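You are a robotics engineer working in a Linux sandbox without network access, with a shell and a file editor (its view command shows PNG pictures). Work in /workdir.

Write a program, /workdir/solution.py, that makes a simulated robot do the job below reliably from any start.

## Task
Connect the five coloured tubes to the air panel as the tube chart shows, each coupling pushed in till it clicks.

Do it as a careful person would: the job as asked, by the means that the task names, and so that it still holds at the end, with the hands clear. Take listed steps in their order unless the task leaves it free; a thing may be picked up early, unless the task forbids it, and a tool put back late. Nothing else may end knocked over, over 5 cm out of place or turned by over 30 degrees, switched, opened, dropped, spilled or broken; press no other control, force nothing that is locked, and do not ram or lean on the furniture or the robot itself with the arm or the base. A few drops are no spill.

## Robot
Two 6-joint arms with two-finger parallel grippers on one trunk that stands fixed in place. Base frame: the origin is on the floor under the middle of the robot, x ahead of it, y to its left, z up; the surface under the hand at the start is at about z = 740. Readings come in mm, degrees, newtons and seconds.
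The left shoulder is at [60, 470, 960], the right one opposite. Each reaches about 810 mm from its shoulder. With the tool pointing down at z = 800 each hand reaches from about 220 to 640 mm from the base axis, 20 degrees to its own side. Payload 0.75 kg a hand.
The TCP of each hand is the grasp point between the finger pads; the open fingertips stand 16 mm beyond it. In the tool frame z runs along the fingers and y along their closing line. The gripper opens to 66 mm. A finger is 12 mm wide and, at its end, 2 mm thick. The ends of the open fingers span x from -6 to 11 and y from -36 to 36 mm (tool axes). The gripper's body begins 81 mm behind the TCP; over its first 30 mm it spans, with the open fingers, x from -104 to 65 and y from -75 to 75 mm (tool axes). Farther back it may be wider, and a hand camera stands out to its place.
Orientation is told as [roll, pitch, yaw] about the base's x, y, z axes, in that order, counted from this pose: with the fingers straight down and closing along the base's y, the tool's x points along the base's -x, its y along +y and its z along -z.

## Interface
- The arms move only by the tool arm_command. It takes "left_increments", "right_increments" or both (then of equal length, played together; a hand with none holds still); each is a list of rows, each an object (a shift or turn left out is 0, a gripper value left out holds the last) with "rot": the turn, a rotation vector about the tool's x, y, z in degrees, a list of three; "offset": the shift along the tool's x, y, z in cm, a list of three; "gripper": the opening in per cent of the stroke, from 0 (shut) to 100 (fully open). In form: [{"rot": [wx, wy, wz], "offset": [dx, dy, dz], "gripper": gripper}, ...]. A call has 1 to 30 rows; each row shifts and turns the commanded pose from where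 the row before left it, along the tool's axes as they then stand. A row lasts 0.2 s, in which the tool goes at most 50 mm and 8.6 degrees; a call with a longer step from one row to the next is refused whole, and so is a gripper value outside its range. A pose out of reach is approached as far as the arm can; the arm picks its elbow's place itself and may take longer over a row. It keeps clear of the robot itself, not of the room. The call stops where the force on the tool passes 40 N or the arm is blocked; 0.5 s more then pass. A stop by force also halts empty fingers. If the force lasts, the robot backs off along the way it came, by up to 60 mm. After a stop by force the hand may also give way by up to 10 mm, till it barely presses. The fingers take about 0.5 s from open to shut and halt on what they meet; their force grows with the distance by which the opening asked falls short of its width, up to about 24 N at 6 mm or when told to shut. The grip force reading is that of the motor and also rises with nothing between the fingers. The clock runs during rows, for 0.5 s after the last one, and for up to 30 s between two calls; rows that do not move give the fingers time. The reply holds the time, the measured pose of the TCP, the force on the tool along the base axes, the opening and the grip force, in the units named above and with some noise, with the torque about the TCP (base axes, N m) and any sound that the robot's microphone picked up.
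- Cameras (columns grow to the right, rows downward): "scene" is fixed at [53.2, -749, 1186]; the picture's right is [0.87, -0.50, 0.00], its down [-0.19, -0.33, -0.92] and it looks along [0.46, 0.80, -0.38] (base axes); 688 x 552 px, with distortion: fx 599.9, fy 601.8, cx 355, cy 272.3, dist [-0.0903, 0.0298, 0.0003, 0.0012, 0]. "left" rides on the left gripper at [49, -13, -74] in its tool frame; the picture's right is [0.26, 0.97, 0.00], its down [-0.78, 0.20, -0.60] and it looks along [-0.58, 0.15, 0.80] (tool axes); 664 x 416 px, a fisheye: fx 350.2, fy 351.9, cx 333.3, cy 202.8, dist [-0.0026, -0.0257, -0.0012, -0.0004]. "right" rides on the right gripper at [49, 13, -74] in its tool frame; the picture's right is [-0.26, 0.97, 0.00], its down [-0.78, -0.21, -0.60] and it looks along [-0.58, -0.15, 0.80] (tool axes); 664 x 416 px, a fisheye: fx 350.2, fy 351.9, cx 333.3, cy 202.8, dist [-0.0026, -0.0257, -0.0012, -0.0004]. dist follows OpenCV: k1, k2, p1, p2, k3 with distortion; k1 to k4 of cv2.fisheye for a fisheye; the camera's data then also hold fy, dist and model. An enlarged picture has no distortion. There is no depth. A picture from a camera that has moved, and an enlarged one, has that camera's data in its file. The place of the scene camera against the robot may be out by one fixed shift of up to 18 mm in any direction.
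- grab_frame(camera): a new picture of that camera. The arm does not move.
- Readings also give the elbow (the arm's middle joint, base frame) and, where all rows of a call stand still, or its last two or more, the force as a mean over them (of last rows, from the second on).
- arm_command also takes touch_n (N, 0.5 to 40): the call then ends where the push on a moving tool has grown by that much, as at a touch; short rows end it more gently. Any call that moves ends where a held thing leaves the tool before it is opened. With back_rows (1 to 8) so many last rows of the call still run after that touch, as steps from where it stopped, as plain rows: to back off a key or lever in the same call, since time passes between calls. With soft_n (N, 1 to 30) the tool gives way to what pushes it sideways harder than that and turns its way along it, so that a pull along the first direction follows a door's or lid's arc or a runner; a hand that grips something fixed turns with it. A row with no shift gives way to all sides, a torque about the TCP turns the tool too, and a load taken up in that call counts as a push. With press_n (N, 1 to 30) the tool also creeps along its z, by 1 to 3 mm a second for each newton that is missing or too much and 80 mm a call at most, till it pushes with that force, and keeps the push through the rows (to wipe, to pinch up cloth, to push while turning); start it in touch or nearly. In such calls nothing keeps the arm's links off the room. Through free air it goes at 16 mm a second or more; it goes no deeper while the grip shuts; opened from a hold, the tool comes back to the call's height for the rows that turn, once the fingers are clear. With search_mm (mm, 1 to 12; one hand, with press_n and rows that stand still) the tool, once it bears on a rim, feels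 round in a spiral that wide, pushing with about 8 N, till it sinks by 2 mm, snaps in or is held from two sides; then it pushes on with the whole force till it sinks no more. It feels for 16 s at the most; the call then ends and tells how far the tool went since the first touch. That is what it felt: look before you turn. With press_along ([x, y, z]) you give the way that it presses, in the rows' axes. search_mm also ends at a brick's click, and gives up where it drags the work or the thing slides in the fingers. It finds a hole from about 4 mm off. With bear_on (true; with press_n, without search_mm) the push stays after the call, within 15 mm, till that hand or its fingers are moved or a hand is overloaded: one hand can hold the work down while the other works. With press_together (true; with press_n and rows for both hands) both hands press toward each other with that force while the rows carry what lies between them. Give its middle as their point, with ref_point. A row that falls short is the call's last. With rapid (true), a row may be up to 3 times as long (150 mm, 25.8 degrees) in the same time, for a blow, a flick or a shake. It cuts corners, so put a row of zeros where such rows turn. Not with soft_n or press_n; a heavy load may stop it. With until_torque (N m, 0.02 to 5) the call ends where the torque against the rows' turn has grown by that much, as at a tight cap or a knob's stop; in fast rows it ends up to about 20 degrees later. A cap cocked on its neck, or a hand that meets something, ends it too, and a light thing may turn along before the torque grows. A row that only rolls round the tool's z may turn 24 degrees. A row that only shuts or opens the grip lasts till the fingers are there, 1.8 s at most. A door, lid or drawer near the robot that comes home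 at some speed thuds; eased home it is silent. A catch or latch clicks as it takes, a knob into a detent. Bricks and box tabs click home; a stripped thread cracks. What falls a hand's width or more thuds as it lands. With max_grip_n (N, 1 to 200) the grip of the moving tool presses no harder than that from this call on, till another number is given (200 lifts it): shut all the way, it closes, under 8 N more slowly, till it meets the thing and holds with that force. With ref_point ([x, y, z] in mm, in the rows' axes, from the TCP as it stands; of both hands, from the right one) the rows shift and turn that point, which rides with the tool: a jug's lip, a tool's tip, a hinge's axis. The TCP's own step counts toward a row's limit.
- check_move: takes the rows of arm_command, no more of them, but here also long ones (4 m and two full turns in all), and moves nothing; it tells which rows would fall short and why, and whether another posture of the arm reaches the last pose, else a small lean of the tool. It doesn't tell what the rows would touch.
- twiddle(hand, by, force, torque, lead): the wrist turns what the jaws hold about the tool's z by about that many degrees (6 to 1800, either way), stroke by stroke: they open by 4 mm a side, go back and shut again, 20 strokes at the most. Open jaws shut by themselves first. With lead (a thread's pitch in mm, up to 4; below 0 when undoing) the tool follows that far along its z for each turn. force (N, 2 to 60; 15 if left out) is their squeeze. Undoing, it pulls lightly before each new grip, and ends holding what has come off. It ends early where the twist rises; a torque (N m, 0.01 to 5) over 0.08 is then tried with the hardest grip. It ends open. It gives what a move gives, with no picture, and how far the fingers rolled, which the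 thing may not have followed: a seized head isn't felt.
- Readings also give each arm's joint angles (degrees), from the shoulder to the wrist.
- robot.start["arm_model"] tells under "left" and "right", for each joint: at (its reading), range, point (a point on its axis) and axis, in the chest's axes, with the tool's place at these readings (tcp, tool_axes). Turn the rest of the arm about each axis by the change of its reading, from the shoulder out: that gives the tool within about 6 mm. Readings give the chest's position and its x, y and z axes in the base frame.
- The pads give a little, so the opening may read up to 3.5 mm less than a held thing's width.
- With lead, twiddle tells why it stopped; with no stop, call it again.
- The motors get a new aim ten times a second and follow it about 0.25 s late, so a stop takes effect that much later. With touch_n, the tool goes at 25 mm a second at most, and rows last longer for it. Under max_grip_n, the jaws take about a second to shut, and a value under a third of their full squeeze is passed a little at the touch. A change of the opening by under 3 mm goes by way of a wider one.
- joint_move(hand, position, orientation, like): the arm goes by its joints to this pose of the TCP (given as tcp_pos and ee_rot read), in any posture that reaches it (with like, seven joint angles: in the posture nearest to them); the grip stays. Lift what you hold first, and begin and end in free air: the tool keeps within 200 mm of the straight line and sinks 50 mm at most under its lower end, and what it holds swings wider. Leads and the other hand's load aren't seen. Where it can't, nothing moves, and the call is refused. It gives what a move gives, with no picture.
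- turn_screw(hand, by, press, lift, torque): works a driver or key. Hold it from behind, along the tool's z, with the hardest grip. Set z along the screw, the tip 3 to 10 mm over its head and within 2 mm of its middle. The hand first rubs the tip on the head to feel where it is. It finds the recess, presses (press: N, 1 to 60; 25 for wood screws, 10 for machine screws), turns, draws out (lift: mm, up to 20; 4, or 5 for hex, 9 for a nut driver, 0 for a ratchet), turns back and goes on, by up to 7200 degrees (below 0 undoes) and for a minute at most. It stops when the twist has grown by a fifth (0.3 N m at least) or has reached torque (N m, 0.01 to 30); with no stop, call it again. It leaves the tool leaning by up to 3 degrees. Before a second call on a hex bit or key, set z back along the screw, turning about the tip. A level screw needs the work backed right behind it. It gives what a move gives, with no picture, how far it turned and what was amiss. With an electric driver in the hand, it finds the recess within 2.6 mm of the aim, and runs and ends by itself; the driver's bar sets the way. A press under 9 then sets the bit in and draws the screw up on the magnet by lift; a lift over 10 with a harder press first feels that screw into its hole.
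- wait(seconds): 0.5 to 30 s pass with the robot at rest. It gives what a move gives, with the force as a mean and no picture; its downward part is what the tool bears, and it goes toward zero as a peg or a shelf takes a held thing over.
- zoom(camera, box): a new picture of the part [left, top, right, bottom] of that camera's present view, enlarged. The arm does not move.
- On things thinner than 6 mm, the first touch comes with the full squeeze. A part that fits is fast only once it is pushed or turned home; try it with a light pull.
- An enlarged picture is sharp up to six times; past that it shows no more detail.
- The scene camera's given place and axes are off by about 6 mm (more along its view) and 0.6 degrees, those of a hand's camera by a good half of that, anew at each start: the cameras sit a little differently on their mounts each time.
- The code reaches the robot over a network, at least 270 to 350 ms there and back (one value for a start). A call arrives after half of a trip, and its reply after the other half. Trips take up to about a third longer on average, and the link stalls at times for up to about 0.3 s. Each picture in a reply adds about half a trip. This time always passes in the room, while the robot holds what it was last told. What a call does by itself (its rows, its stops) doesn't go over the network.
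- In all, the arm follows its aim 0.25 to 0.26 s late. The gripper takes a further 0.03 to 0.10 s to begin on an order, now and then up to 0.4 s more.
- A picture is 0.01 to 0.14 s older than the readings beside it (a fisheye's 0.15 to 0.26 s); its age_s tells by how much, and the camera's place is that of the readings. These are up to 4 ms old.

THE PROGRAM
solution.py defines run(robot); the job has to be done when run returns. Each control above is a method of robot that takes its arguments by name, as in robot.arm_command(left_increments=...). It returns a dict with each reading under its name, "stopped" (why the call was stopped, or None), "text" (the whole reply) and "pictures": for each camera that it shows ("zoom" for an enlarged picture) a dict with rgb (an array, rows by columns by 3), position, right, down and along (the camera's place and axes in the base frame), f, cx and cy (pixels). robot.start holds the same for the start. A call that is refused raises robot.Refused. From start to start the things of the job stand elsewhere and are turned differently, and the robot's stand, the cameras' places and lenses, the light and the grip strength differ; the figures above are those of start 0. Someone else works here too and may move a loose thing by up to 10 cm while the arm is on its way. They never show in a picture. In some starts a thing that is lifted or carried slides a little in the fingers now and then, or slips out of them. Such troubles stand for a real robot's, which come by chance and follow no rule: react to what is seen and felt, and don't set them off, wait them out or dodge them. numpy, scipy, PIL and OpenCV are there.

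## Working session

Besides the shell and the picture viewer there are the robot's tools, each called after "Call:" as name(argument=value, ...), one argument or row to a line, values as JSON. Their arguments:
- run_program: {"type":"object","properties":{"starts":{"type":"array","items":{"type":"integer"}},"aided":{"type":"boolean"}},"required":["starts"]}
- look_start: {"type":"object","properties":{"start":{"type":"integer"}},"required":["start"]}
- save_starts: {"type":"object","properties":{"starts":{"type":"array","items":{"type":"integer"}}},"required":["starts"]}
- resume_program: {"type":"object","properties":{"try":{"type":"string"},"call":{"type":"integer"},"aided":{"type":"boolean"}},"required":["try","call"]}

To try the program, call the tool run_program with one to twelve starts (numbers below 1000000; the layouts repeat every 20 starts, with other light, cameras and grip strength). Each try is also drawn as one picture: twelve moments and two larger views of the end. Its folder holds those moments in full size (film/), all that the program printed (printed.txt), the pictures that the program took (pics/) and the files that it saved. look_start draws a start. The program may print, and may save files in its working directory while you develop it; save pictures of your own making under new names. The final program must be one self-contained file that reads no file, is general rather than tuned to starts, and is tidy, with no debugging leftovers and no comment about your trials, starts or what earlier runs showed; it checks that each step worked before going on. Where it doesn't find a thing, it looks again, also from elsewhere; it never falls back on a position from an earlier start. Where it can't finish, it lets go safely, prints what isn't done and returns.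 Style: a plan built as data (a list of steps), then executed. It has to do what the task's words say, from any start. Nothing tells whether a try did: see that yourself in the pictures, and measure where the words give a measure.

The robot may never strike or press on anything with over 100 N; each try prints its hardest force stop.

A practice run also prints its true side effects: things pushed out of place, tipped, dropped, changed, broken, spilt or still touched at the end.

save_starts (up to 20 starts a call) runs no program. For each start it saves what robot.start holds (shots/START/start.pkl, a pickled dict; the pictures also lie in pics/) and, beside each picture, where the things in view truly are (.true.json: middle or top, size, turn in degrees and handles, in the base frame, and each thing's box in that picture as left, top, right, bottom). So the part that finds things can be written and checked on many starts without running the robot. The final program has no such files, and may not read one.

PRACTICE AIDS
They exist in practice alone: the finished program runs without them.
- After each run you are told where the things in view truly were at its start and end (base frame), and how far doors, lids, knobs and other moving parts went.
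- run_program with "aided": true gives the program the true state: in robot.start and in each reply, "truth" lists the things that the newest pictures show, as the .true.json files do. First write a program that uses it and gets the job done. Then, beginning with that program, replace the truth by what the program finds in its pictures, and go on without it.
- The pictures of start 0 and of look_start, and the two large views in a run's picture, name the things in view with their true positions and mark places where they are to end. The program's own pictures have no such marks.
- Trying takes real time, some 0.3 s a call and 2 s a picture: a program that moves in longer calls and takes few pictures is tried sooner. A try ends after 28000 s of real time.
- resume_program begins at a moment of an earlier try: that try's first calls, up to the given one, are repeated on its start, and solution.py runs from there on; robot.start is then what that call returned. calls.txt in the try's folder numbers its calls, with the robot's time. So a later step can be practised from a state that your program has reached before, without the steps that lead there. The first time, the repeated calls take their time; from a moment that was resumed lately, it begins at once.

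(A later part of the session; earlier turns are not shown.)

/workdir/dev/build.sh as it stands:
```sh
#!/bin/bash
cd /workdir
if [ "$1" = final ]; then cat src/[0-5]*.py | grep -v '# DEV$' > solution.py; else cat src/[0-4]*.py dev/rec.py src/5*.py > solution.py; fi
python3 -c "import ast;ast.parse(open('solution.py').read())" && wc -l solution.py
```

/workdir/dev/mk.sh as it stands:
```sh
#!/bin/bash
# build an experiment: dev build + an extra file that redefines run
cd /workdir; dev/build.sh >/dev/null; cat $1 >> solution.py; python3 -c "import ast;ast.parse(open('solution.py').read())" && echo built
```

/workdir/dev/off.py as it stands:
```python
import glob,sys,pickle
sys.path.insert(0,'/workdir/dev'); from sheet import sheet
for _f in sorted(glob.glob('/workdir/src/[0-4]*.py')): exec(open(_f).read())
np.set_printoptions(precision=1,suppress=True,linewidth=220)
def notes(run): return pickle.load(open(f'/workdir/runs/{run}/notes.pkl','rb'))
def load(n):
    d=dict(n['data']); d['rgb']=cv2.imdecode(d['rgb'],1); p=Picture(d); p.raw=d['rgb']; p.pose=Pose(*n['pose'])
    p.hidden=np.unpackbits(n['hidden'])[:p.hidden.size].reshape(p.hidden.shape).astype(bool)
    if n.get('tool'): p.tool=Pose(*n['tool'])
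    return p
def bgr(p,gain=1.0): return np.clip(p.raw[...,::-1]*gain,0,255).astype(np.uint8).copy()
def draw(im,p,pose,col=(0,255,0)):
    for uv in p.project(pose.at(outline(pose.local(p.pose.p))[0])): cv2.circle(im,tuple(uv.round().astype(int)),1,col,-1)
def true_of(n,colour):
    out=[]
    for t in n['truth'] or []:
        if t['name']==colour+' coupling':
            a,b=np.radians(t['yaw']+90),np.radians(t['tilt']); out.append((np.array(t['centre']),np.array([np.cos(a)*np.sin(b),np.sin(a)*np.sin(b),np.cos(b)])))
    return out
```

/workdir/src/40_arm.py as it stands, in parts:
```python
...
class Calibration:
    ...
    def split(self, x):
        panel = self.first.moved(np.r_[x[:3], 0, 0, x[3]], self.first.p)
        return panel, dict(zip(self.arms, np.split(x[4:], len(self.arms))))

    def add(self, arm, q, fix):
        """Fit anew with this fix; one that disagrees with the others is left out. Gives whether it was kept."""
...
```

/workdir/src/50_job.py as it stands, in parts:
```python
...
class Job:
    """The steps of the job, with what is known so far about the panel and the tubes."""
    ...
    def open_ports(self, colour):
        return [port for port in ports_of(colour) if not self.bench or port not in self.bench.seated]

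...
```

View /workdir/runs/024_start3446/film.png

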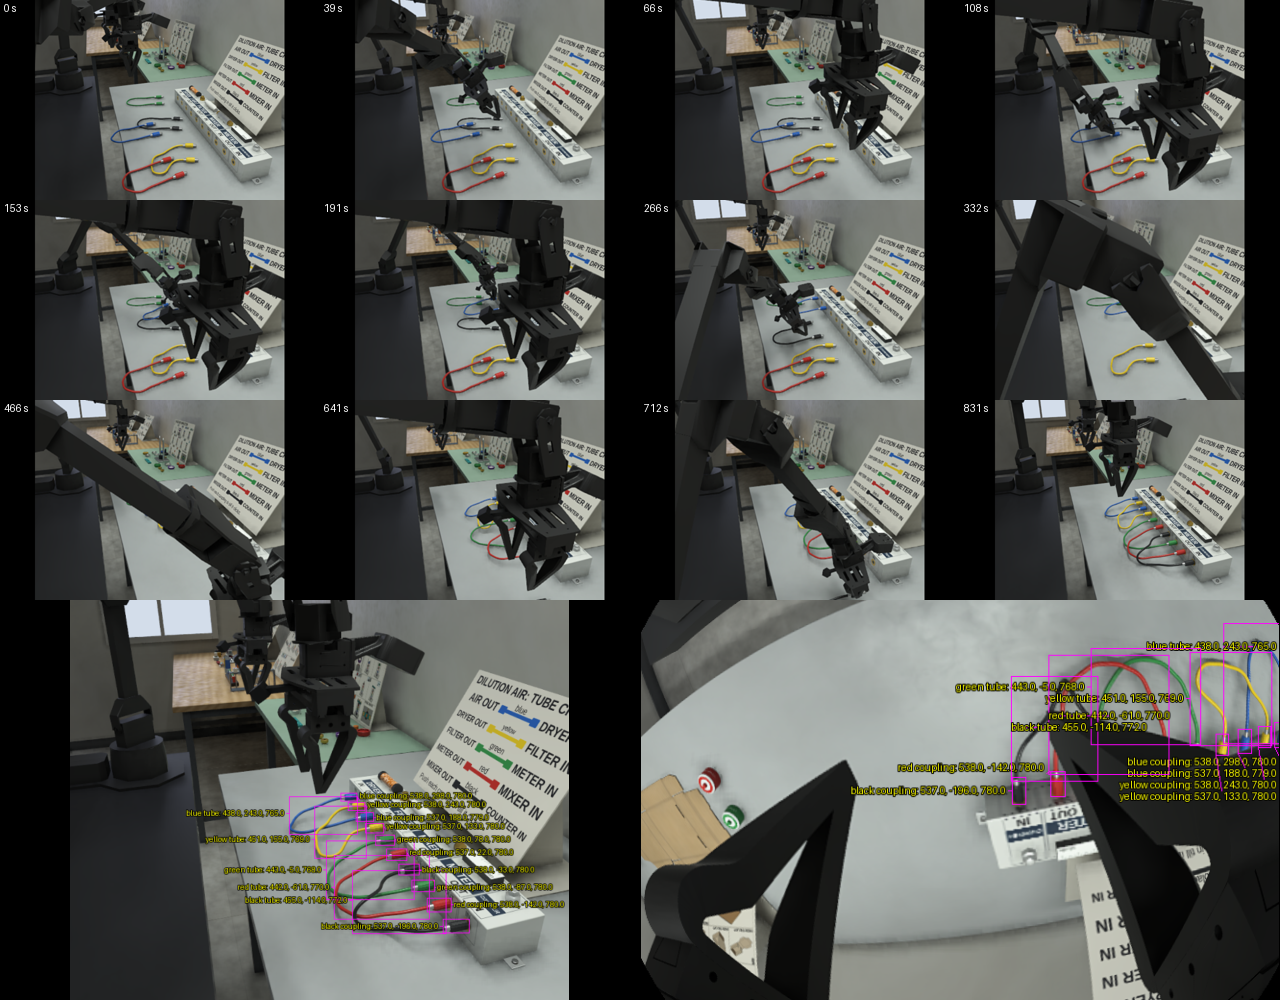

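```bash
cd /workdir; ls runs/024_start341 runs/024_start341/film; ls runs/024_start341/pics | head -5; head -c 600 runs/024_start341/calls.txt; ls shots | head -50; ls v | head -80
```

```text
runs/024_start341:
calls.txt
film
film.png
pics
printed.txt
solution.py

runs/024_start341/film:
00_0s.png
01_37s.png
02_77s.png
03_128s.png
04_180s.png
05_252s.png
06_322s.png
07_441s.png
08_609s.png
09_752s.png
10_879s.png
11_990s.png
000_left.json
000_left.png
000_right.json
000_right.png
000_scene.json
1 3.6 s arm_command
2 6.1 s arm_command
3 6.4 s grab_frame
4 8.3 s arm_command
5 8.7 s grab_frame
6 11.9 s arm_command
7 15.4 s arm_command
8 15.7 s grab_frame
9 17.9 s arm_command
10 18.2 s grab_frame
11 20.6 s arm_command
12 20.9 s grab_frame
13 22.9 s arm_command
14 23.2 s grab_frame
15 25.9 s arm_command
16 26.3 s grab_frame
17 29.1 s arm_command
18 29.4 s grab_frame
19 32.4 s arm_command
20 32.7 s grab_frame
21 36.6 s arm_command
22 37.0 s grab_frame
23 41.1 s arm_command
24 43.7 s arm_command
25 44.0 s grab_frame
26 45.9 s arm_command
27 46.2 s grab_frame
28 48.8 s arm_command
29 49.2 s 0
1
10
11
12
13
14
15
16
17
18
19
2
3
4
5
6
7
8
9
a.png
front.png
scenes0.png
scenes1.png
scenes2.png
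scenes3.png
scenes4.png
scenesB.png
top.png
```

View /workdir/runs/025_start55656/film.png

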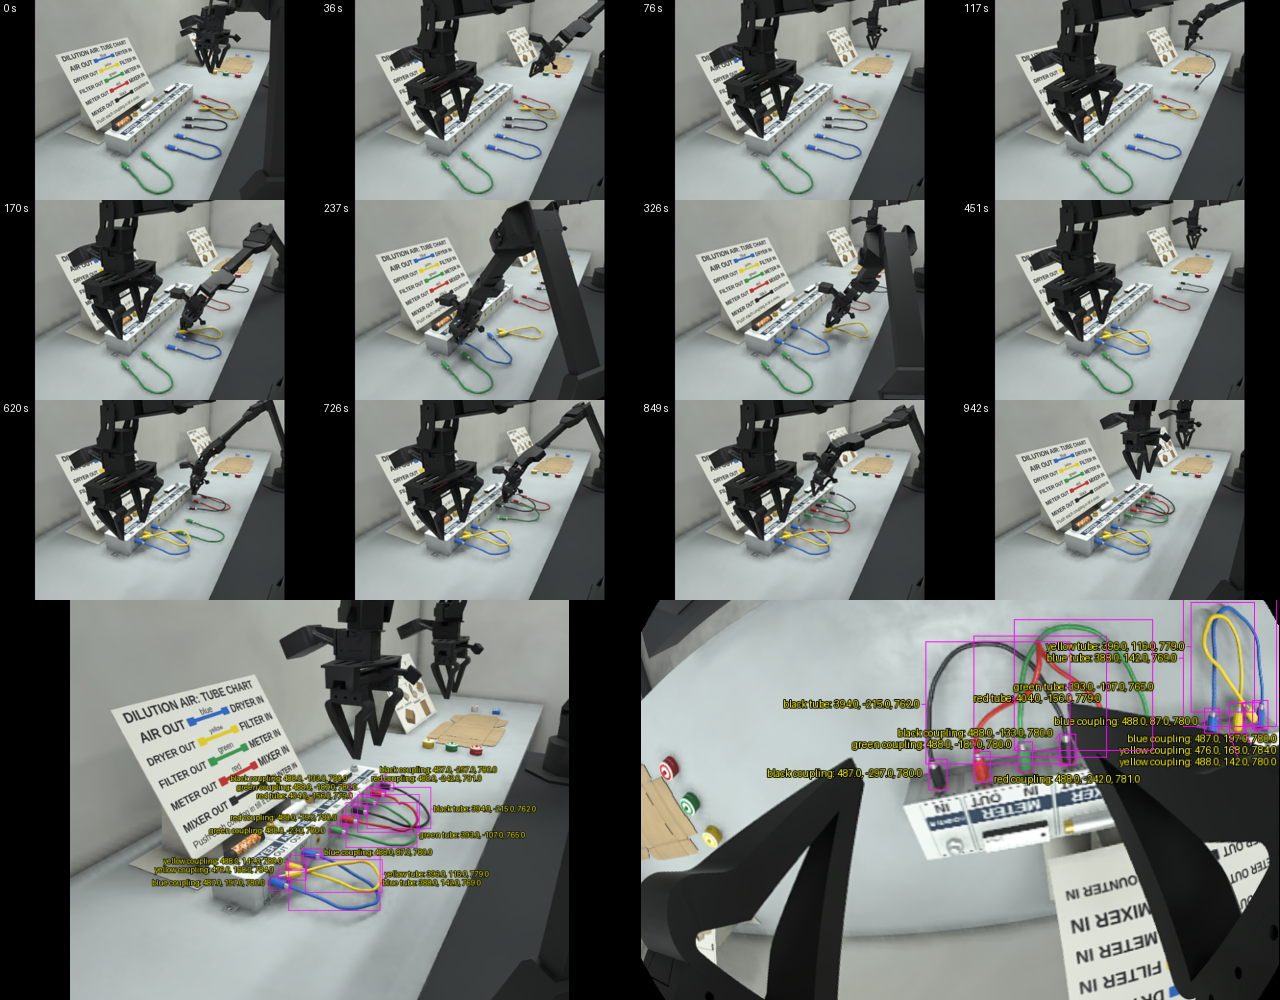

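View /workdir/runs/025_start89319/film.png

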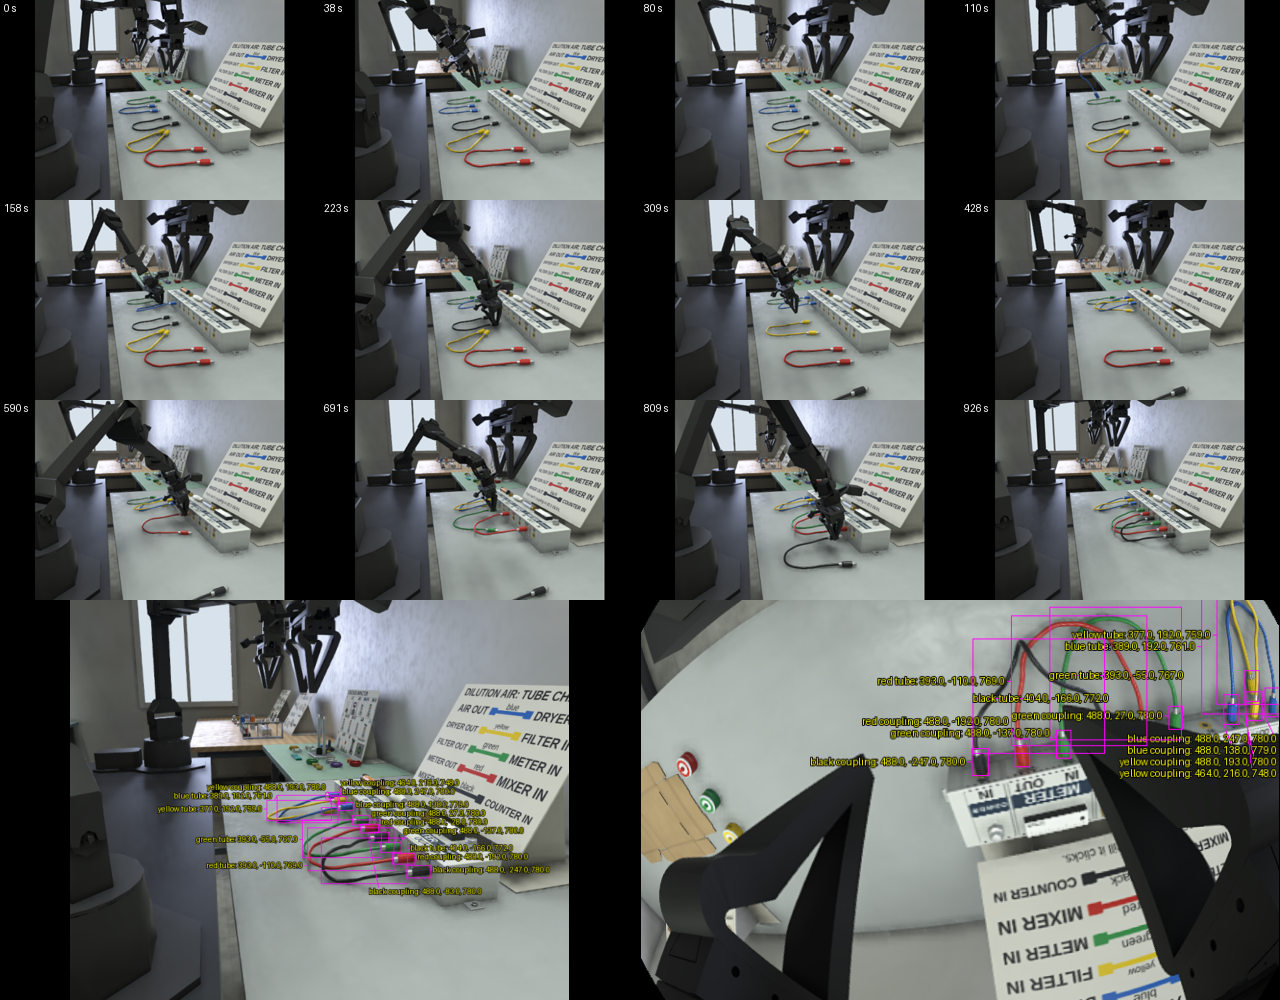

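```bash
cd /workdir; cp solution.py dev/final_024.py; cp -r src dev/src_024; cat dev/t25.py; ls runs/025_start55656/pics | grep png | tr '\n' ' '; echo; ls runs/025_start89319/pics | grep png | tr '\n' ' '; cat runs/025_start55656/printed.txt | head -5; grep -v -E "arm_command$|grab_frame$|zoom$" runs/025_start55656/calls.txt | head
```

```text
exec(open('dev/off.py').read())
ims=[]
for run,calls in eval(sys.argv[1]):
    N=[n for n in notes(run) if 'data' in n]
    for c in calls:
        n=min(N,key=lambda n:abs(n['n']-c)); im=bgr(load(n)); im=cv2.resize(im,(round(im.shape[1]*330/im.shape[0]),330),interpolation=cv2.INTER_AREA)
        cv2.putText(im,f"{run[4:]} {n['n']} {n['tag']}",(5,20),0,0.6,(0,255,255),2); ims.append(im)
sheet(ims,int(sys.argv[2]) if len(sys.argv)>2 else 3)
000_left.png 000_right.png 000_scene.png 004_left.png 006_left.png 008_left.png 011_left.png 013_left.png 015_left.png 018_left.png 021_left.png 023_left.png 026_left.png 030_right.png 032_right.png 035_right.png 037_right.png 040_right.png 042_right.png 045_right.png 047_right.png 050_right.png 052_right.png 055_right.png 057_right.png 061_left.png 064_left.png 066_left.png 070_right.png 073_zoom.png 075_zoom.png 094_right.png 097_right.png 100_left.png 103_left.png 106_zoom.png 109_zoom.png 127_right.png 129_right.png 133_left.png 135_left.png 137_zoom.png 139_zoom.png 152_zoom.png 178_left.png 181_zoom.png 183_zoom.png 194_zoom.png 221_left.png 224_right.png 227_right.png 230_zoom.png 232_zoom.png 244_zoom.png 270_left.png 272_left.png 274_left.png 276_left.png 278_left.png 280_left.png 283_left.png 285_left.png 287_left.png 289_left.png 291_left.png 293_left.png 295_left.png 297_left.png 300_left.png 302_left.png 304_left.png 306_left.png 308_left.png 310_left.png 312_left.png 314_left.png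 317_left.png 319_left.png 321_left.png 323_left.png 326_right.png 328_right.png 332_left.png 334_left.png 336_left.png 338_left.png 340_left.png 342_left.png 344_left.png 346_left.png 349_left.png 352_right.png 354_right.png 357_left.png 359_left.png 361_left.png 363_left.png 366_left.png 368_left.png 370_left.png 372_left.png 374_left.png 376_zoom.png 378_zoom.png 382_left.png 385_right.png 387_right.png 390_zoom.png 392_zoom.png 408_left.png 411_right.png 413_right.png 415_zoom.png 417_zoom.png 429_zoom.png 455_right.png 457_zoom.png 459_zoom.png 470_zoom.png 494_right.png 496_zoom.png 498_zoom.png 509_zoom.png 535_right.png 537_zoom.png 539_zoom.png 550_zoom.png 572_right.png 574_zoom.png 576_zoom.png 588_zoom.png 614_left.png 617_zoom.png 619_zoom.png 629_zoom.png 657_zoom.png 659_zoom.png 661_zoom.png 665_zoom.png 667_zoom.png 
000_left.png 000_right.png 000_scene.png 004_left.png 006_left.png 008_left.png 011_left.png 013_left.png 016_left.png 018_left.png 021_left.png 023_left.png 026_left.png 030_right.png 032_right.png 035_right.png 037_right.png 040_right.png 042_right.png 045_right.png 047_right.png 050_right.png 052_right.png 055_right.png 057_right.png 061_left.png 064_left.png 066_left.png 069_zoom.png 071_zoom.png 085_zoom.png 109_left.png 112_zoom.png 114_zoom.png 125_zoom.png 153_left.png 156_right.png 158_right.png 161_right.png 163_zoom.png 165_zoom.png 184_right.png 186_right.png 189_left.png 193_zoom.png 195_zoom.png 212_right.png 214_right.png 217_left.png 219_zoom.png 221_zoom.png 234_zoom.png 236_zoom.png 260_left.png 263_zoom.png 265_zoom.png 268_left.png 270_left.png 285_left.png 287_zoom.png 291_left.png 293_zoom.png 295_zoom.png 298_left.png 300_left.png 302_left.png 304_left.png 306_left.png 309_left.png 311_left.png 313_left.png 315_left.png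 317_zoom.png 320_left.png 322_left.png 325_left.png 327_zoom.png 330_left.png 332_left.png 334_left.png 336_left.png 351_left.png 353_zoom.png 355_zoom.png 359_left.png 361_left.png 363_left.png 365_left.png 380_left.png 382_left.png 384_left.png 386_left.png 389_right.png 391_right.png 393_zoom.png 395_zoom.png 408_zoom.png 433_right.png 435_zoom.png 437_zoom.png 449_zoom.png 474_right.png 477_left.png 479_zoom.png 481_zoom.png 493_zoom.png 516_right.png 519_zoom.png 521_zoom.png 532_zoom.png 560_right.png 562_zoom.png 564_zoom.png 577_zoom.png 602_right.png 604_zoom.png 606_zoom.png 617_zoom.png 645_zoom.png 647_zoom.png 649_zoom.png 653_zoom.png 655_zoom.png blue tube: clicked into DRYER IN
blue tube: clicked into AIR OUT
yellow tube: clicked into DRYER OUT
yellow tube: the hand has no room at the coupling
yellow tube: the hand has no room at the coupling
```

```bash
cd /workdir; cat > dev/pp.py <<'E'
import sys,cv2,numpy as np,glob
ims=[]
for run,names in eval(sys.argv[1]):
    for n in names:
        f=glob.glob(f'runs/{run}/pics/{n:03d}_*.png')[0] if isinstance(n,int) else glob.glob(f'runs/{run}/{n}*')[0]
        im=cv2.imread(f); im=cv2.resize(im,(round(im.shape[1]*330/im.shape[0]),330),interpolation=cv2.INTER_AREA)
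        cv2.putText(im,f"{run[9:]} {f.split('/')[-1][:-4]}",(5,20),0,0.6,(0,255,255),2); ims.append(im)
W=1600; rows=[[]]
for im in ims:
    if sum(i.shape[1] for i in rows[-1])+im.shape[1]>W: rows.append([])
    rows[-1].append(im)
out=np.zeros((330*len(rows),W,3),np.uint8)
for k,r in enumerate(rows):
    x=np.hstack(r); out[330*k:330*k+330,:x.shape[1]]=x
cv2.imwrite(sys.argv[2] if len(sys.argv)>2 else 'v/a.png',out)
E
python3 dev/pp.py "[('025_start55656',[55,106,109,133,230,232,244,270,272,376,378])]" v/a.png;  python3 dev/pp.py "[('025_start89319',[55,163,165,189,193,195,217,219,221,234,236,260,263,265])]" v/b.png
```

```text
(no output)
```

View /workdir/v/a.png

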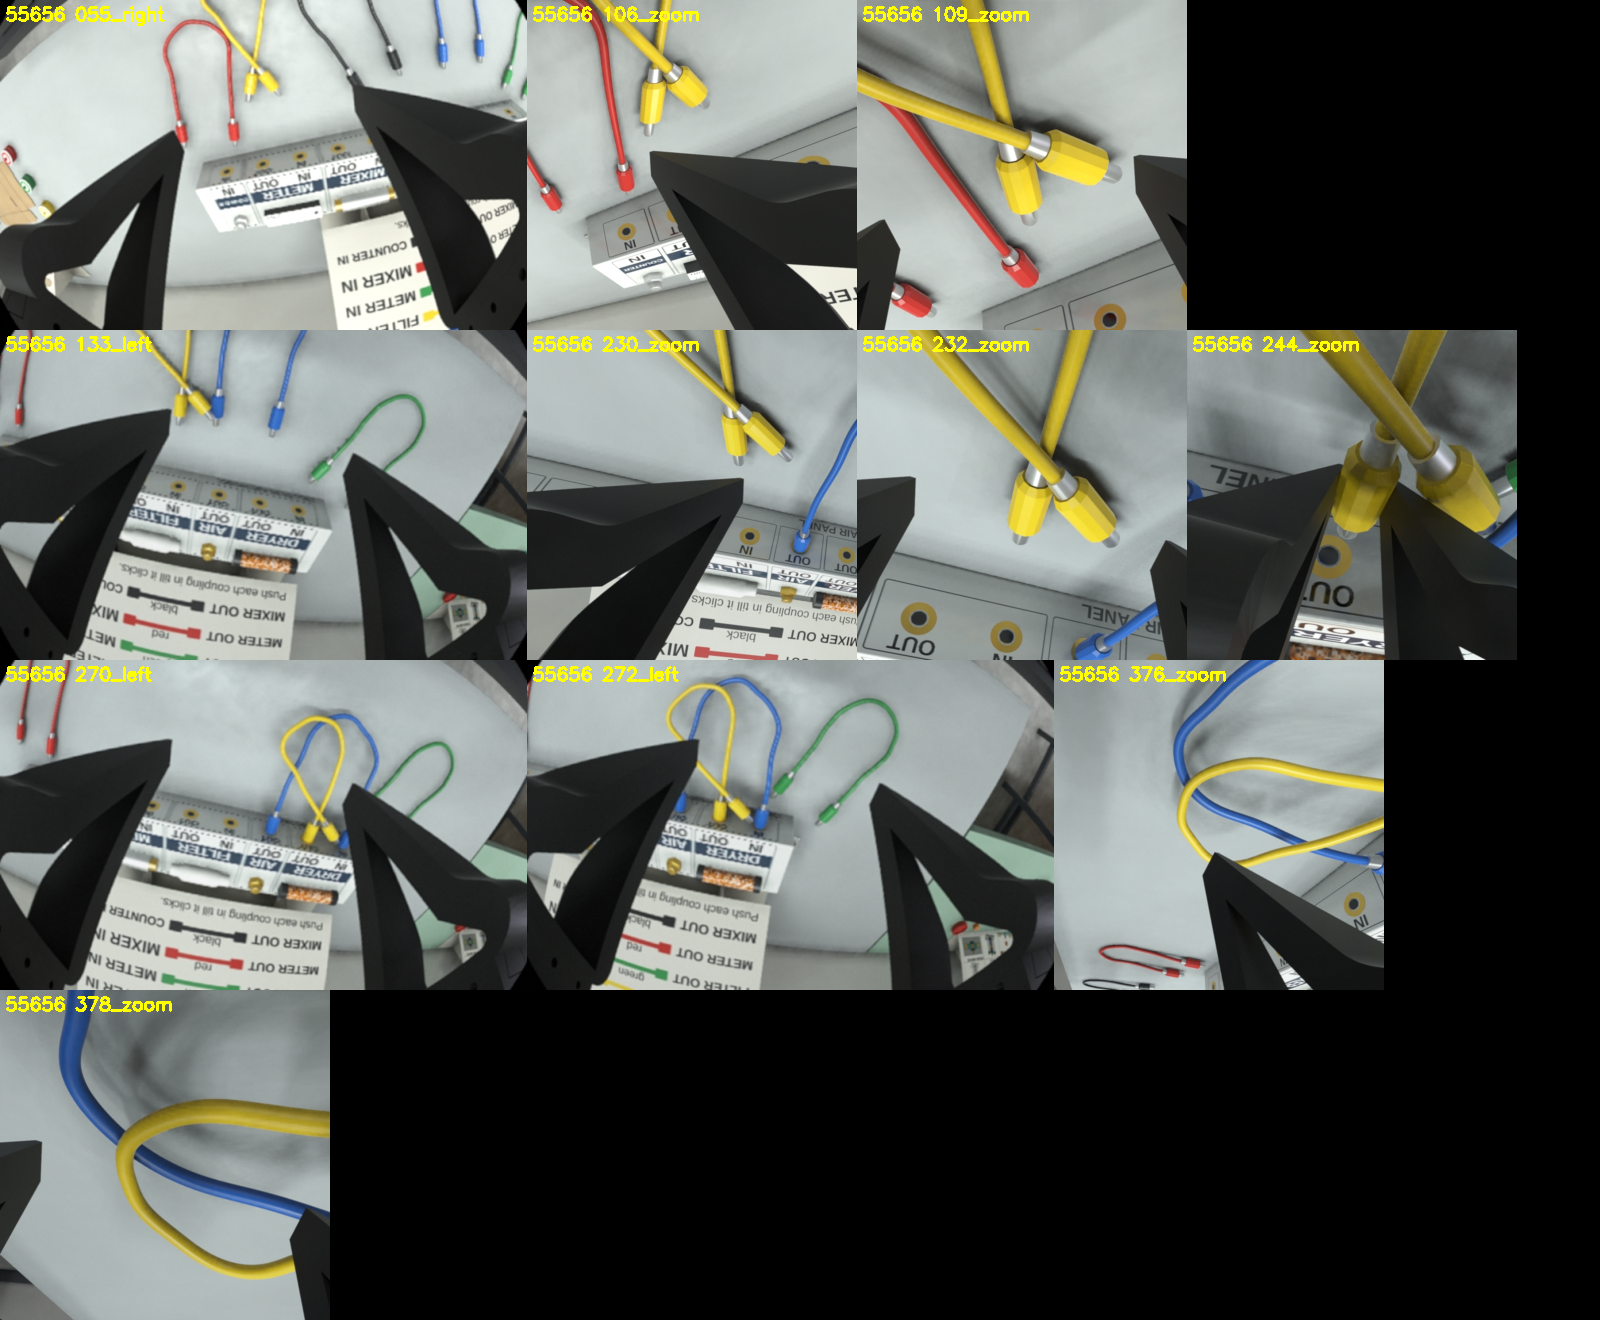

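View /workdir/v/b.png

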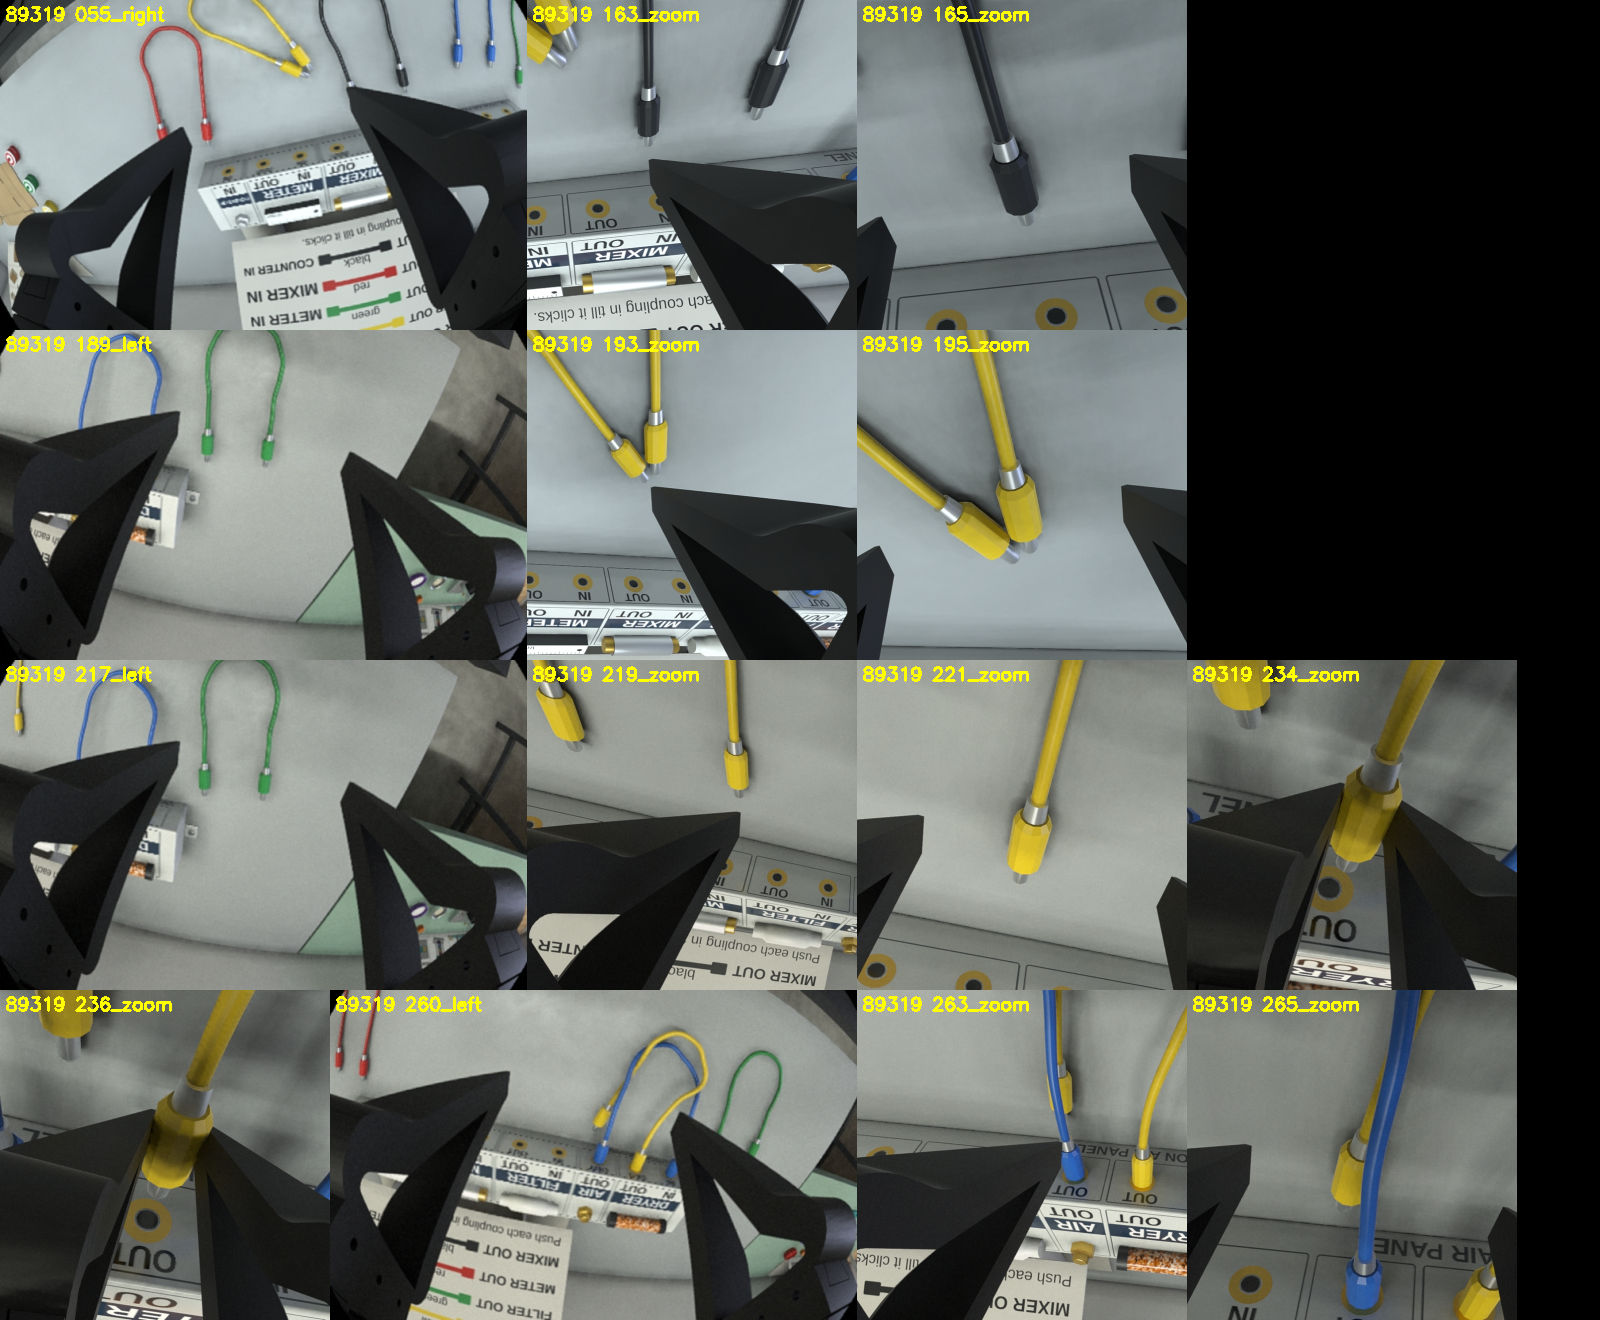

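```bash
cd /workdir; cat > dev/t30.py <<'E'
import re,glob,sys,numpy as np,collections
rows=collections.defaultdict(list)
for f in sorted(sum([glob.glob(f'runs/{p}_*/dbg.txt') for p in sys.argv[1:]],[])):
    first={}; seated=set(); last=None
    for l in open(f):
        m=re.search(r'MOVE (\w+) (\w+) \[([^\]]*)\] (-?\d+) port (\w+) spot (\S+) mate (-?\d)',l)
        if m:
            c,h,p,hd,port,spot,mate=m.groups(); p=np.array(p.split(),float); mate=int(mate)
            last=(c,port)
            if port!='None' and mate: first[c]=(int(port),mate,h,frozenset(seated))
            elif mate==0 and c in first:
                pt,mt,h0,s=first.pop(c); y=(4.5-pt)*55
                rows[(c,pt,mt,h0[0],tuple(sorted(q for q in s if abs(q-pt)<=4)))].append((f[5:].split('/')[0].replace('_start','/'),p[0],mt*(p[1]-y),mt*int(hd)))
        if 'push True' in l and last and last[1]!='None': seated.add(int(last[1]))
for k,v in sorted(rows.items()):
    print(k,' '.join(f"{b:.0f}" +(f"[{n} x{a:.0f} {c}d]" if b<95 else '') for n,a,b,c in sorted(v,key=lambda r:r[2])))
E
python3 dev/t30.py 016 017 018 020 021 022 023
```

```text
('black', 6, -1, 'r', ()) 110 115 116 117
('black', 6, -1, 'r', (2, 3, 4, 7)) 108 110 110 112 112 112 116 119 121 121 122
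('black', 6, -1, 'r', (5,)) 113
('black', 9, -1, 'r', (5, 7, 8)) 98 107 111 112 113 113 113 114 115 115 115 116 117 118 118 119 120 121 121 126 126 133
('black', 9, -1, 'r', (5, 8)) 115 120
('black', 9, 1, 'r', ()) 113
('blue', 0, -1, 'l', ()) 110 111 111 112 113 113 114 114 114 114 115 115 116 116 116 116 116 116 117 117 118 118 118 118 119 119 119 122
('blue', 0, -1, 'l', (1, 3)) 112
('blue', 0, -1, 'l', (4,)) 114 117 120 123
('blue', 2, 1, 'l', ()) 113 116 116 118 120
('blue', 2, 1, 'l', (1, 3)) 122 123
('blue', 2, 1, 'l', (1, 3, 4, 5, 6)) 110
('green', 4, -1, 'l', (0, 1, 2, 3)) 115
('green', 4, -1, 'l', (0, 1, 2, 3, 5, 8)) 122 126 126 128 130 132
('green', 4, -1, 'r', (0, 1, 2, 3, 5, 6)) 654
('green', 7, 1, 'r', (3,)) 109 112 112 114 115 115 115 116 116 116 116 116 117 118 118 118 120 120 121 121 124 124 125 126 126 127 127 128
('green', 7, 1, 'r', (6, 9)) 98 116 117 119
('green', 7, 1, 'r', (9,)) 120
('red', 5, -1, 'r', ()) 113
('red', 5, -1, 'r', (1, 2, 3)) 113 115
('red', 5, 1, 'r', (2, 4, 6, 7, 9)) 114
('red', 5, 1, 'r', (4, 6, 7, 9)) 110 115
('red', 5, 1, 'r', (4, 7, 9)) 115
('red', 8, -1, 'r', (4, 6, 7, 9)) 114 115 115 115 116 116 117 117 118 120 124
('red', 8, 1, 'r', ()) 112 120 120 122
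('red', 8, 1, 'r', (4,)) 135 138
('red', 8, 1, 'r', (4, 7)) 81[022/111 x-138 47d] 120 120 125 127 128 129 131 132 132 134 134 136 137 146 146
('yellow', 1, -1, 'l', ()) 117 120
('yellow', 1, -1, 'l', (0, 2)) 87[016/26 x-52 19d] 89[022/106 x-35 16d] 93[020/66 x-33 17d] 97 109 112 113 114 115 116 117 117 117 117 118 118 118 119 119 119 119 120 120 120 120 120 122 123 124 133
('yellow', 1, -1, 'l', (2,)) 120 143
('yellow', 1, -1, 'l', (4, 5)) 119
('yellow', 1, -1, 'l', (5,)) 112
('yellow', 3, 1, 'l', (0, 2)) 131
('yellow', 3, 1, 'r', (0, 2, 4, 5, 6, 7)) 127 129 130
('yellow', 3, 1, 'r', (0, 2, 4, 7)) 129
```

```bash
cd /workdir; for r in 016_start26 022_start106 020_start66; do echo == $r; awk '/MOVE yellow/{p=1} /MOVE (red|green|black|blue)/{p=0} p' runs/$r/dbg.txt | grep -E "MOVE|held|examined|SETBACK|TUG|port|TEXT" | cut -c1-190; done; cat dev/off.py
```

```text
== 016_start26
[188] MOVE yellow left [-74.9 -86.4   8.7] -21 port 1 spot None mate -1
[192]   examined [-72.8 -85.7   8.1] err [ 8.1 -3.   0.9] 1 pitch 0 head -20 share 0.89 score 1.00
[199]    TEXT ['heard: thud']
[203]   held [ 0.6  1.6 11.9] moved [0.5 1.6 0.4] 1.20 err [ 9.6 -2.5  1.4] 1 pitch 0 head -1 share 0.71
[203]   port [-0.1  0.4  0.8] (39, 33, 0) cost 0.07
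[220]    TEXT ['heard: snap']
[228] MOVE yellow left [-51.7 105.1   7.8] -19 port 3 spot None mate 0
[232]   examined [-52.6 105.5   9.5] err [ 9.3 -2.9  0.3] 18 pitch -9 head -18 share 0.91 score 1.00
[242]   held [2.  1.6 9.4] moved [-0.3  1.6  0.2] 0.55 err [ 8.1 -2.9  0.9] 2 pitch 0 head -1 share 0.81
[242]   port [-0.2  0.4  0.3] (45, 36, 0) cost 0.00
[256]    TEXT ['heard: snap']
== 022_start106
[212] MOVE yellow left [-73.2 -85.8   7.9] -20 port 1 spot None mate -1
[216]   examined [-73.4 -85.6   8.7] err [ 7.1 -3.8  0.5] 1 pitch 0 head -19 share 0.86 score 1.00
[227]   held [ 0.6  1.9 13.1] moved [-0.9  1.9  1.5] 1.64 err [ 9.4 -2.3 -0.6] 1 pitch 1 head 0 share 0.65
[227]   port [0.4 0.5 0.7] (np.int64(38), np.int64(32)) cost 0.07
[242]    TEXT ['heard: snap']
[250] MOVE yellow left [-34.8 103.2   9.2] -16 port 3 spot None mate 0
[254]   examined [-32.9 103.4   8.2] err [ 8.3 -3.  -0. ] 1 pitch 0 head -16 share 0.82 score 1.00
[265]   held [ 2.   1.5 13.7] moved [ 0.4  1.5 -0.6] 1.19 err [ 7.7 -3.2  0.2] 1 pitch 1 head -1 share 0.87
[265]   port [0.2 0.5 0.7] (np.int64(38), np.int64(30)) cost 0.00
[282]    TEXT ['heard: snap']
== 020_start66
[185] MOVE yellow left [-73.9 -86.9   9.2] -21 port 1 spot None mate -1
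[189]   examined [-73.6 -85.5   8. ] err [ 8.4 -3.6  0.6] 0 pitch 0 head -19 share 0.85 score 1.00
[196]    TEXT ['heard: thud']
[200]   held [ 2.8  0.6 11.4] moved [0.3 0.6 0.8] 4.82 err [ 9.2 -2.8  1. ] 9 pitch 5 head -1 share 0.82
[200]   port [0.4 0.5 0.7] (np.int64(28), np.int64(23)) cost 0.02
[202]   held [ 2.9  0.6 11.4] moved [0.1 0.  0. ] 0.53 err [ 9.5 -2.3  0.4] 1 pitch 0 head 0 share 0.84
[202]   port [0.6 0.7 0.1] (np.int64(27), np.int64(21)) cost 0.02
[218]    TEXT ['heard: snap']
[226] MOVE yellow left [-32.9  99.1   9. ] -17 port 3 spot None mate 0
[230]   examined [-32.6 100.1   8.7] err [ 8.8 -3.2  1.2] 1 pitch 0 head -17 share 0.86 score 1.00
[240]   held [ 3.3  0.6 12. ] moved [-0.4  0.6  1. ] 1.83 err [ 8.7 -2.  -0.1] 2 pitch 2 head 0 share 0.87
[240]   port [-0.2  0.7  0.1] (np.int64(32), np.int64(26)) cost 0.00
[258]    TEXT ['heard: snap']
import glob,sys,pickle
sys.path.insert(0,'/workdir/dev'); from sheet import sheet
for _f in sorted(glob.glob('/workdir/src/[0-4]*.py')): exec(open(_f).read())
np.set_printoptions(precision=1,suppress=True,linewidth=220)
def notes(run): return pickle.load(open(f'/workdir/runs/{run}/notes.pkl','rb'))
def load(n):
    d=dict(n['data']); d['rgb']=cv2.imdecode(d['rgb'],1); p=Picture(d); p.raw=d['rgb']; p.pose=Pose(*n['pose'])
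    p.hidden=np.unpackbits(n['hidden'])[:p.hidden.size].reshape(p.hidden.shape).astype(bool)
    if n.get('tool'): p.tool=Pose(*n['tool'])
    return p
def bgr(p,gain=1.0): return np.clip(p.raw[...,::-1]*gain,0,255).astype(np.uint8).copy()
def draw(im,p,pose,col=(0,255,0)):
    for uv in p.project(pose.at(outline(pose.local(p.pose.p))[0])): cv2.circle(im,tuple(uv.round().astype(int)),1,col,-1)
def true_of(n,colour):
    out=[]
    for t in n['truth'] or []:
        if t['name']==colour+' coupling':
            a,b=np.radians(t['yaw']+90),np.radians(t['tilt']); out.append((np.array(t['centre']),np.array([np.cos(a)*np.sin(b),np.sin(a)*np.sin(b),np.cos(b)])))
    return out
```

```bash
cd /workdir; cat > dev/exp23.py <<'E'

_perform = Job.perform
def perform(self, step):
    if not self.open_ports("yellow") or self.efforts["yellow"] > 7:
        raise KeyboardInterrupt
    _perform(self, step)
Job.perform = perform
_run = run
def run(robot):
    try:
        _run(robot)
    except KeyboardInterrupt:
        pass
E
dev/mk.sh dev/exp23.py
```

```text
built
```

Call:
run_program(
  starts=[89319,55656,341,2225],
  aided=true,
)

```text
start 89319: the program ran to its end; ended at 429 s after 268 calls; force stops 0; side effects: none; picture: runs/026_start89319/film.png
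truly, at the start (base frame, mm): blue tube middle [299.0, 187.0, 744.0]; blue coupling middle [403.0, 221.0, 748.0], turned -93.0 degrees; blue coupling middle [398.0, 141.0, 748.0], turned -93.0 degrees; yellow tube middle [295.0, -173.0, 744.0]; yellow coupling middle [366.0, -105.0, 748.0], turned -67.0 degrees; yellow coupling middle [381.0, -121.0, 748.0], turned -39.0 degrees; green tube middle [346.0, 338.0, 744.0]; green coupling middle [439.0, 394.0, 748.0], turned -81.0 degrees; green coupling middle [452.0, 315.0, 748.0], turned -81.0 degrees; red tube middle [338.0, -280.0, 744.0]; red coupling middle [443.0, -266.0, 748.0], turned -105.0 degrees; red coupling middle [431.0, -338.0, 748.0], turned -101.0 degrees; black tube middle [333.0, -21.0, 744.0]; black coupling middle [425.0, 37.0, 748.0], turned -80.0 degrees; black coupling middle [439.0, -42.0, 748.0], turned -80.0 degrees; tube chart middle [731.0, -78.0, 903.0], turned -89.0 degrees
truly, at the end (base frame, mm): blue tube middle [389.0, 192.0, 765.0]; blue coupling middle [488.0, 247.0, 780.0], turned -90.0 degrees; blue coupling middle [488.0, 138.0, 780.0], turned -90.0 degrees; yellow tube middle [388.0, 137.0, 769.0]; yellow coupling middle [488.0, 192.0, 780.0], turned -90.0 degrees; yellow coupling middle [488.0, 82.0, 780.0], turned -89.0 degrees; green tube middle [346.0, 338.0, 744.0]; green coupling middle [439.0, 394.0, 748.0], turned -81.0 degrees; green coupling middle [452.0, 315.0, 748.0], turned -81.0 degrees; red tube middle [337.0, -281.0, 744.0]; red coupling middle [442.0, -266.0, 748.0], turned -104.0 degrees; red coupling middle [431.0, -338.0, 748.0], turned -101.0 degrees; black tube middle [306.0, -515.0, 744.0]; black coupling middle [407.0, -459.0, 748.0], turned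 -82.0 degrees; black coupling middle [407.0, -559.0, 748.0], turned -91.0 degrees; red cassette middle [350.0, -750.0, 756.0], turned -110.0 degrees
blue tube: clicked into AIR OUT
blue tube: clicked into DRYER IN
yellow tube: clicked into DRYER OUT
yellow tube: clicked into FILTER IN

start 55656: the program ran to its end; ended at 441 s after 271 calls; force stops 0; side effects: none; picture: runs/026_start55656/film.png
truly, at the start (base frame, mm): blue tube middle [293.0, 91.0, 744.0]; blue coupling middle [393.0, 135.0, 748.0], turned -88.0 degrees; blue coupling middle [396.0, 55.0, 748.0], turned -87.0 degrees; yellow tube middle [296.0, -216.0, 749.0]; yellow coupling middle [393.0, -205.0, 750.0], turned 113.0 degrees; yellow coupling middle [390.0, -230.0, 749.0], turned 65.0 degrees; green tube middle [371.0, 291.0, 744.0]; green coupling middle [480.0, 290.0, 748.0], turned -112.0 degrees; green coupling middle [450.0, 216.0, 748.0], turned -112.0 degrees; red tube middle [348.0, -291.0, 744.0]; red coupling middle [455.0, -275.0, 748.0], turned -103.0 degrees; red coupling middle [437.0, -352.0, 748.0], turned -103.0 degrees; black tube middle [315.0, -94.0, 744.0]; black coupling middle [398.0, -28.0, 748.0], turned -73.0 degrees; black coupling middle [421.0, -89.0, 748.0], turned -66.0 degrees; tube chart middle [736.0, 34.0, 903.0], turned -89.0 degrees
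truly, at the end (base frame, mm): blue tube middle [389.0, 143.0, 768.0]; blue coupling middle [488.0, 198.0, 780.0], turned -90.0 degrees; blue coupling middle [488.0, 87.0, 780.0], turned -90.0 degrees; yellow tube middle [396.0, 116.0, 778.0]; yellow coupling middle [475.0, 168.0, 785.0], turned 139.0 degrees; yellow coupling middle [488.0, 142.0, 780.0], turned 91.0 degrees; green tube middle [304.0, -113.0, 744.0]; green coupling middle [405.0, -69.0, 748.0], turned -89.0 degrees; green coupling middle [404.0, -167.0, 748.0], turned -97.0 degrees; red tube middle [348.0, -291.0, 744.0]; red coupling middle [455.0, -275.0, 748.0], turned -103.0 degrees; red coupling middle [437.0, -352.0, 748.0], turned -103.0 degrees; black tube middle [302.0, -565.0, 744.0]; black coupling middle [403.0, -507.0, 748.0], turned -81.0 degrees; black coupling middle [403.0, -611.0, 748.0], turned -91.0 degrees
blue tube: clicked into AIR OUT
blue tube: clicked into DRYER IN
yellow tube: clicked into DRYER OUT
yellow tube: the hand has no room at the coupling
yellow tube: the hand has no room at the coupling
yellow tube: the tube offers no hold
yellow tube: the hand has no room at the coupling
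yellow tube: the tube offers no hold

start 341: the program ran to its end; ended at 403 s after 231 calls; force stops 0; side effects: none; picture: runs/026_start341/film.png
truly, at the start (base frame, mm): blue tube middle [329.0, 20.0, 745.0]; blue coupling middle [389.0, 114.0, 748.0], turned -54.0 degrees; blue coupling middle [438.0, 36.0, 748.0], turned -59.0 degrees; yellow tube middle [388.0, -210.0, 744.0]; yellow coupling middle [483.0, -157.0, 748.0], turned -83.0 degrees; yellow coupling middle [494.0, -237.0, 748.0], turned -82.0 degrees; green tube middle [379.0, 133.0, 744.0]; green coupling middle [467.0, 198.0, 748.0], turned -76.0 degrees; green coupling middle [487.0, 120.0, 748.0], turned -75.0 degrees; red tube middle [333.0, -398.0, 744.0]; red coupling middle [402.0, -314.0, 748.0], turned -61.0 degrees; red coupling middle [441.0, -384.0, 748.0], turned -61.0 degrees; black tube middle [383.0, -99.0, 744.0]; black coupling middle [472.0, -37.0, 748.0], turned -77.0 degrees; black coupling middle [490.0, -115.0, 748.0], turned -77.0 degrees; tube chart middle [777.0, -91.0, 903.0], turned -92.0 degrees
truly, at the end (base frame, mm): blue tube middle [351.0, 297.0, 744.0]; blue coupling middle [446.0, 366.0, 748.0], turned -75.0 degrees; blue coupling middle [455.0, 249.0, 748.0], turned -91.0 degrees; yellow tube middle [438.0, 87.0, 768.0]; yellow coupling middle [537.0, 142.0, 780.0], turned -90.0 degrees; yellow coupling middle [538.0, 32.0, 780.0], turned -90.0 degrees; green tube middle [378.0, 126.0, 744.0]; green coupling middle [470.0, 199.0, 748.0], turned -72.0 degrees; green coupling middle [484.0, 88.0, 748.0], turned -86.0 degrees; red tube middle [333.0, -398.0, 744.0]; red coupling middle [402.0, -314.0, 748.0], turned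 -61.0 degrees; red coupling middle [441.0, -384.0, 748.0], turned -61.0 degrees; black tube middle [356.0, -562.0, 744.0]; black coupling middle [459.0, -511.0, 748.0], turned -84.0 degrees; black coupling middle [454.0, -611.0, 748.0], turned -93.0 degrees; red cassette middle [400.0, -800.0, 756.0], turned -110.0 degrees
yellow tube: clicked into DRYER OUT
yellow tube: another tube is in the fingers' way
yellow tube: the fingers did not close on the right thing
yellow tube: clicked into FILTER IN

start 2225: the program ran to its end; ended at 755 s after 500 calls; force stops 0; side effects: none; picture: runs/026_start2225/film.png
truly, at the start (base frame, mm): blue tube middle [302.0, 38.0, 744.0]; blue coupling middle [401.0, 83.0, 748.0], turned -87.0 degrees; blue coupling middle [405.0, 3.0, 748.0], turned -87.0 degrees; yellow tube middle [272.0, -226.0, 744.0]; yellow coupling middle [374.0, -188.0, 748.0], turned -91.0 degrees; yellow coupling middle [373.0, -268.0, 748.0], turned -91.0 degrees; green tube middle [282.0, 141.0, 744.0]; green coupling middle [372.0, 203.0, 748.0], turned -77.0 degrees; green coupling middle [389.0, 124.0, 748.0], turned -77.0 degrees; red tube middle [336.0, -445.0, 744.0]; red coupling middle [398.0, -355.0, 748.0], turned -56.0 degrees; red coupling middle [442.0, -422.0, 748.0], turned -56.0 degrees; black tube middle [320.0, -57.0, 744.0]; black coupling middle [428.0, -63.0, 748.0], turned -115.0 degrees; black coupling middle [395.0, -136.0, 748.0], turned -115.0 degrees; tube chart middle [749.0, -146.0, 903.0], turned -90.0 degrees
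truly, at the end (base frame, mm): blue tube middle [388.0, 93.0, 770.0]; blue coupling middle [488.0, 147.0, 780.0], turned -90.0 degrees; blue coupling middle [488.0, 38.0, 780.0], turned -90.0 degrees; yellow tube middle [389.0, 37.0, 766.0]; yellow coupling middle [488.0, 93.0, 780.0], turned -90.0 degrees; yellow coupling middle [488.0, -17.0, 779.0], turned -91.0 degrees; green tube middle [394.0, -158.0, 767.0]; green coupling middle [488.0, -73.0, 780.0], turned -89.0 degrees; green coupling middle [488.0, -237.0, 780.0], turned -91.0 degrees; red tube middle [405.0, -205.0, 780.0]; red coupling middle [488.0, -292.0, 781.0], turned -92.0 degrees; red coupling middle [488.0, -128.0, 780.0], turned -88.0 degrees; black tube middle [393.0, -265.0, 764.0]; black coupling middle [488.0, -183.0, 780.0], turned -90.0 degrees; black coupling middle [488.0, -347.0, 779.0], turned -90.0 degrees
black tube: clicked into MIXER OUT
black tube: clicked into COUNTER IN
green tube: clicked into METER IN
green tube: clicked into FILTER OUT
blue tube: clicked into DRYER IN
blue tube: clicked into AIR OUT
red tube: clicked into MIXER IN
red tube: clicked into METER OUT
yellow tube: clicked into FILTER IN
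yellow tube: clicked into DRYER OUT
All five tubes are connected.
```

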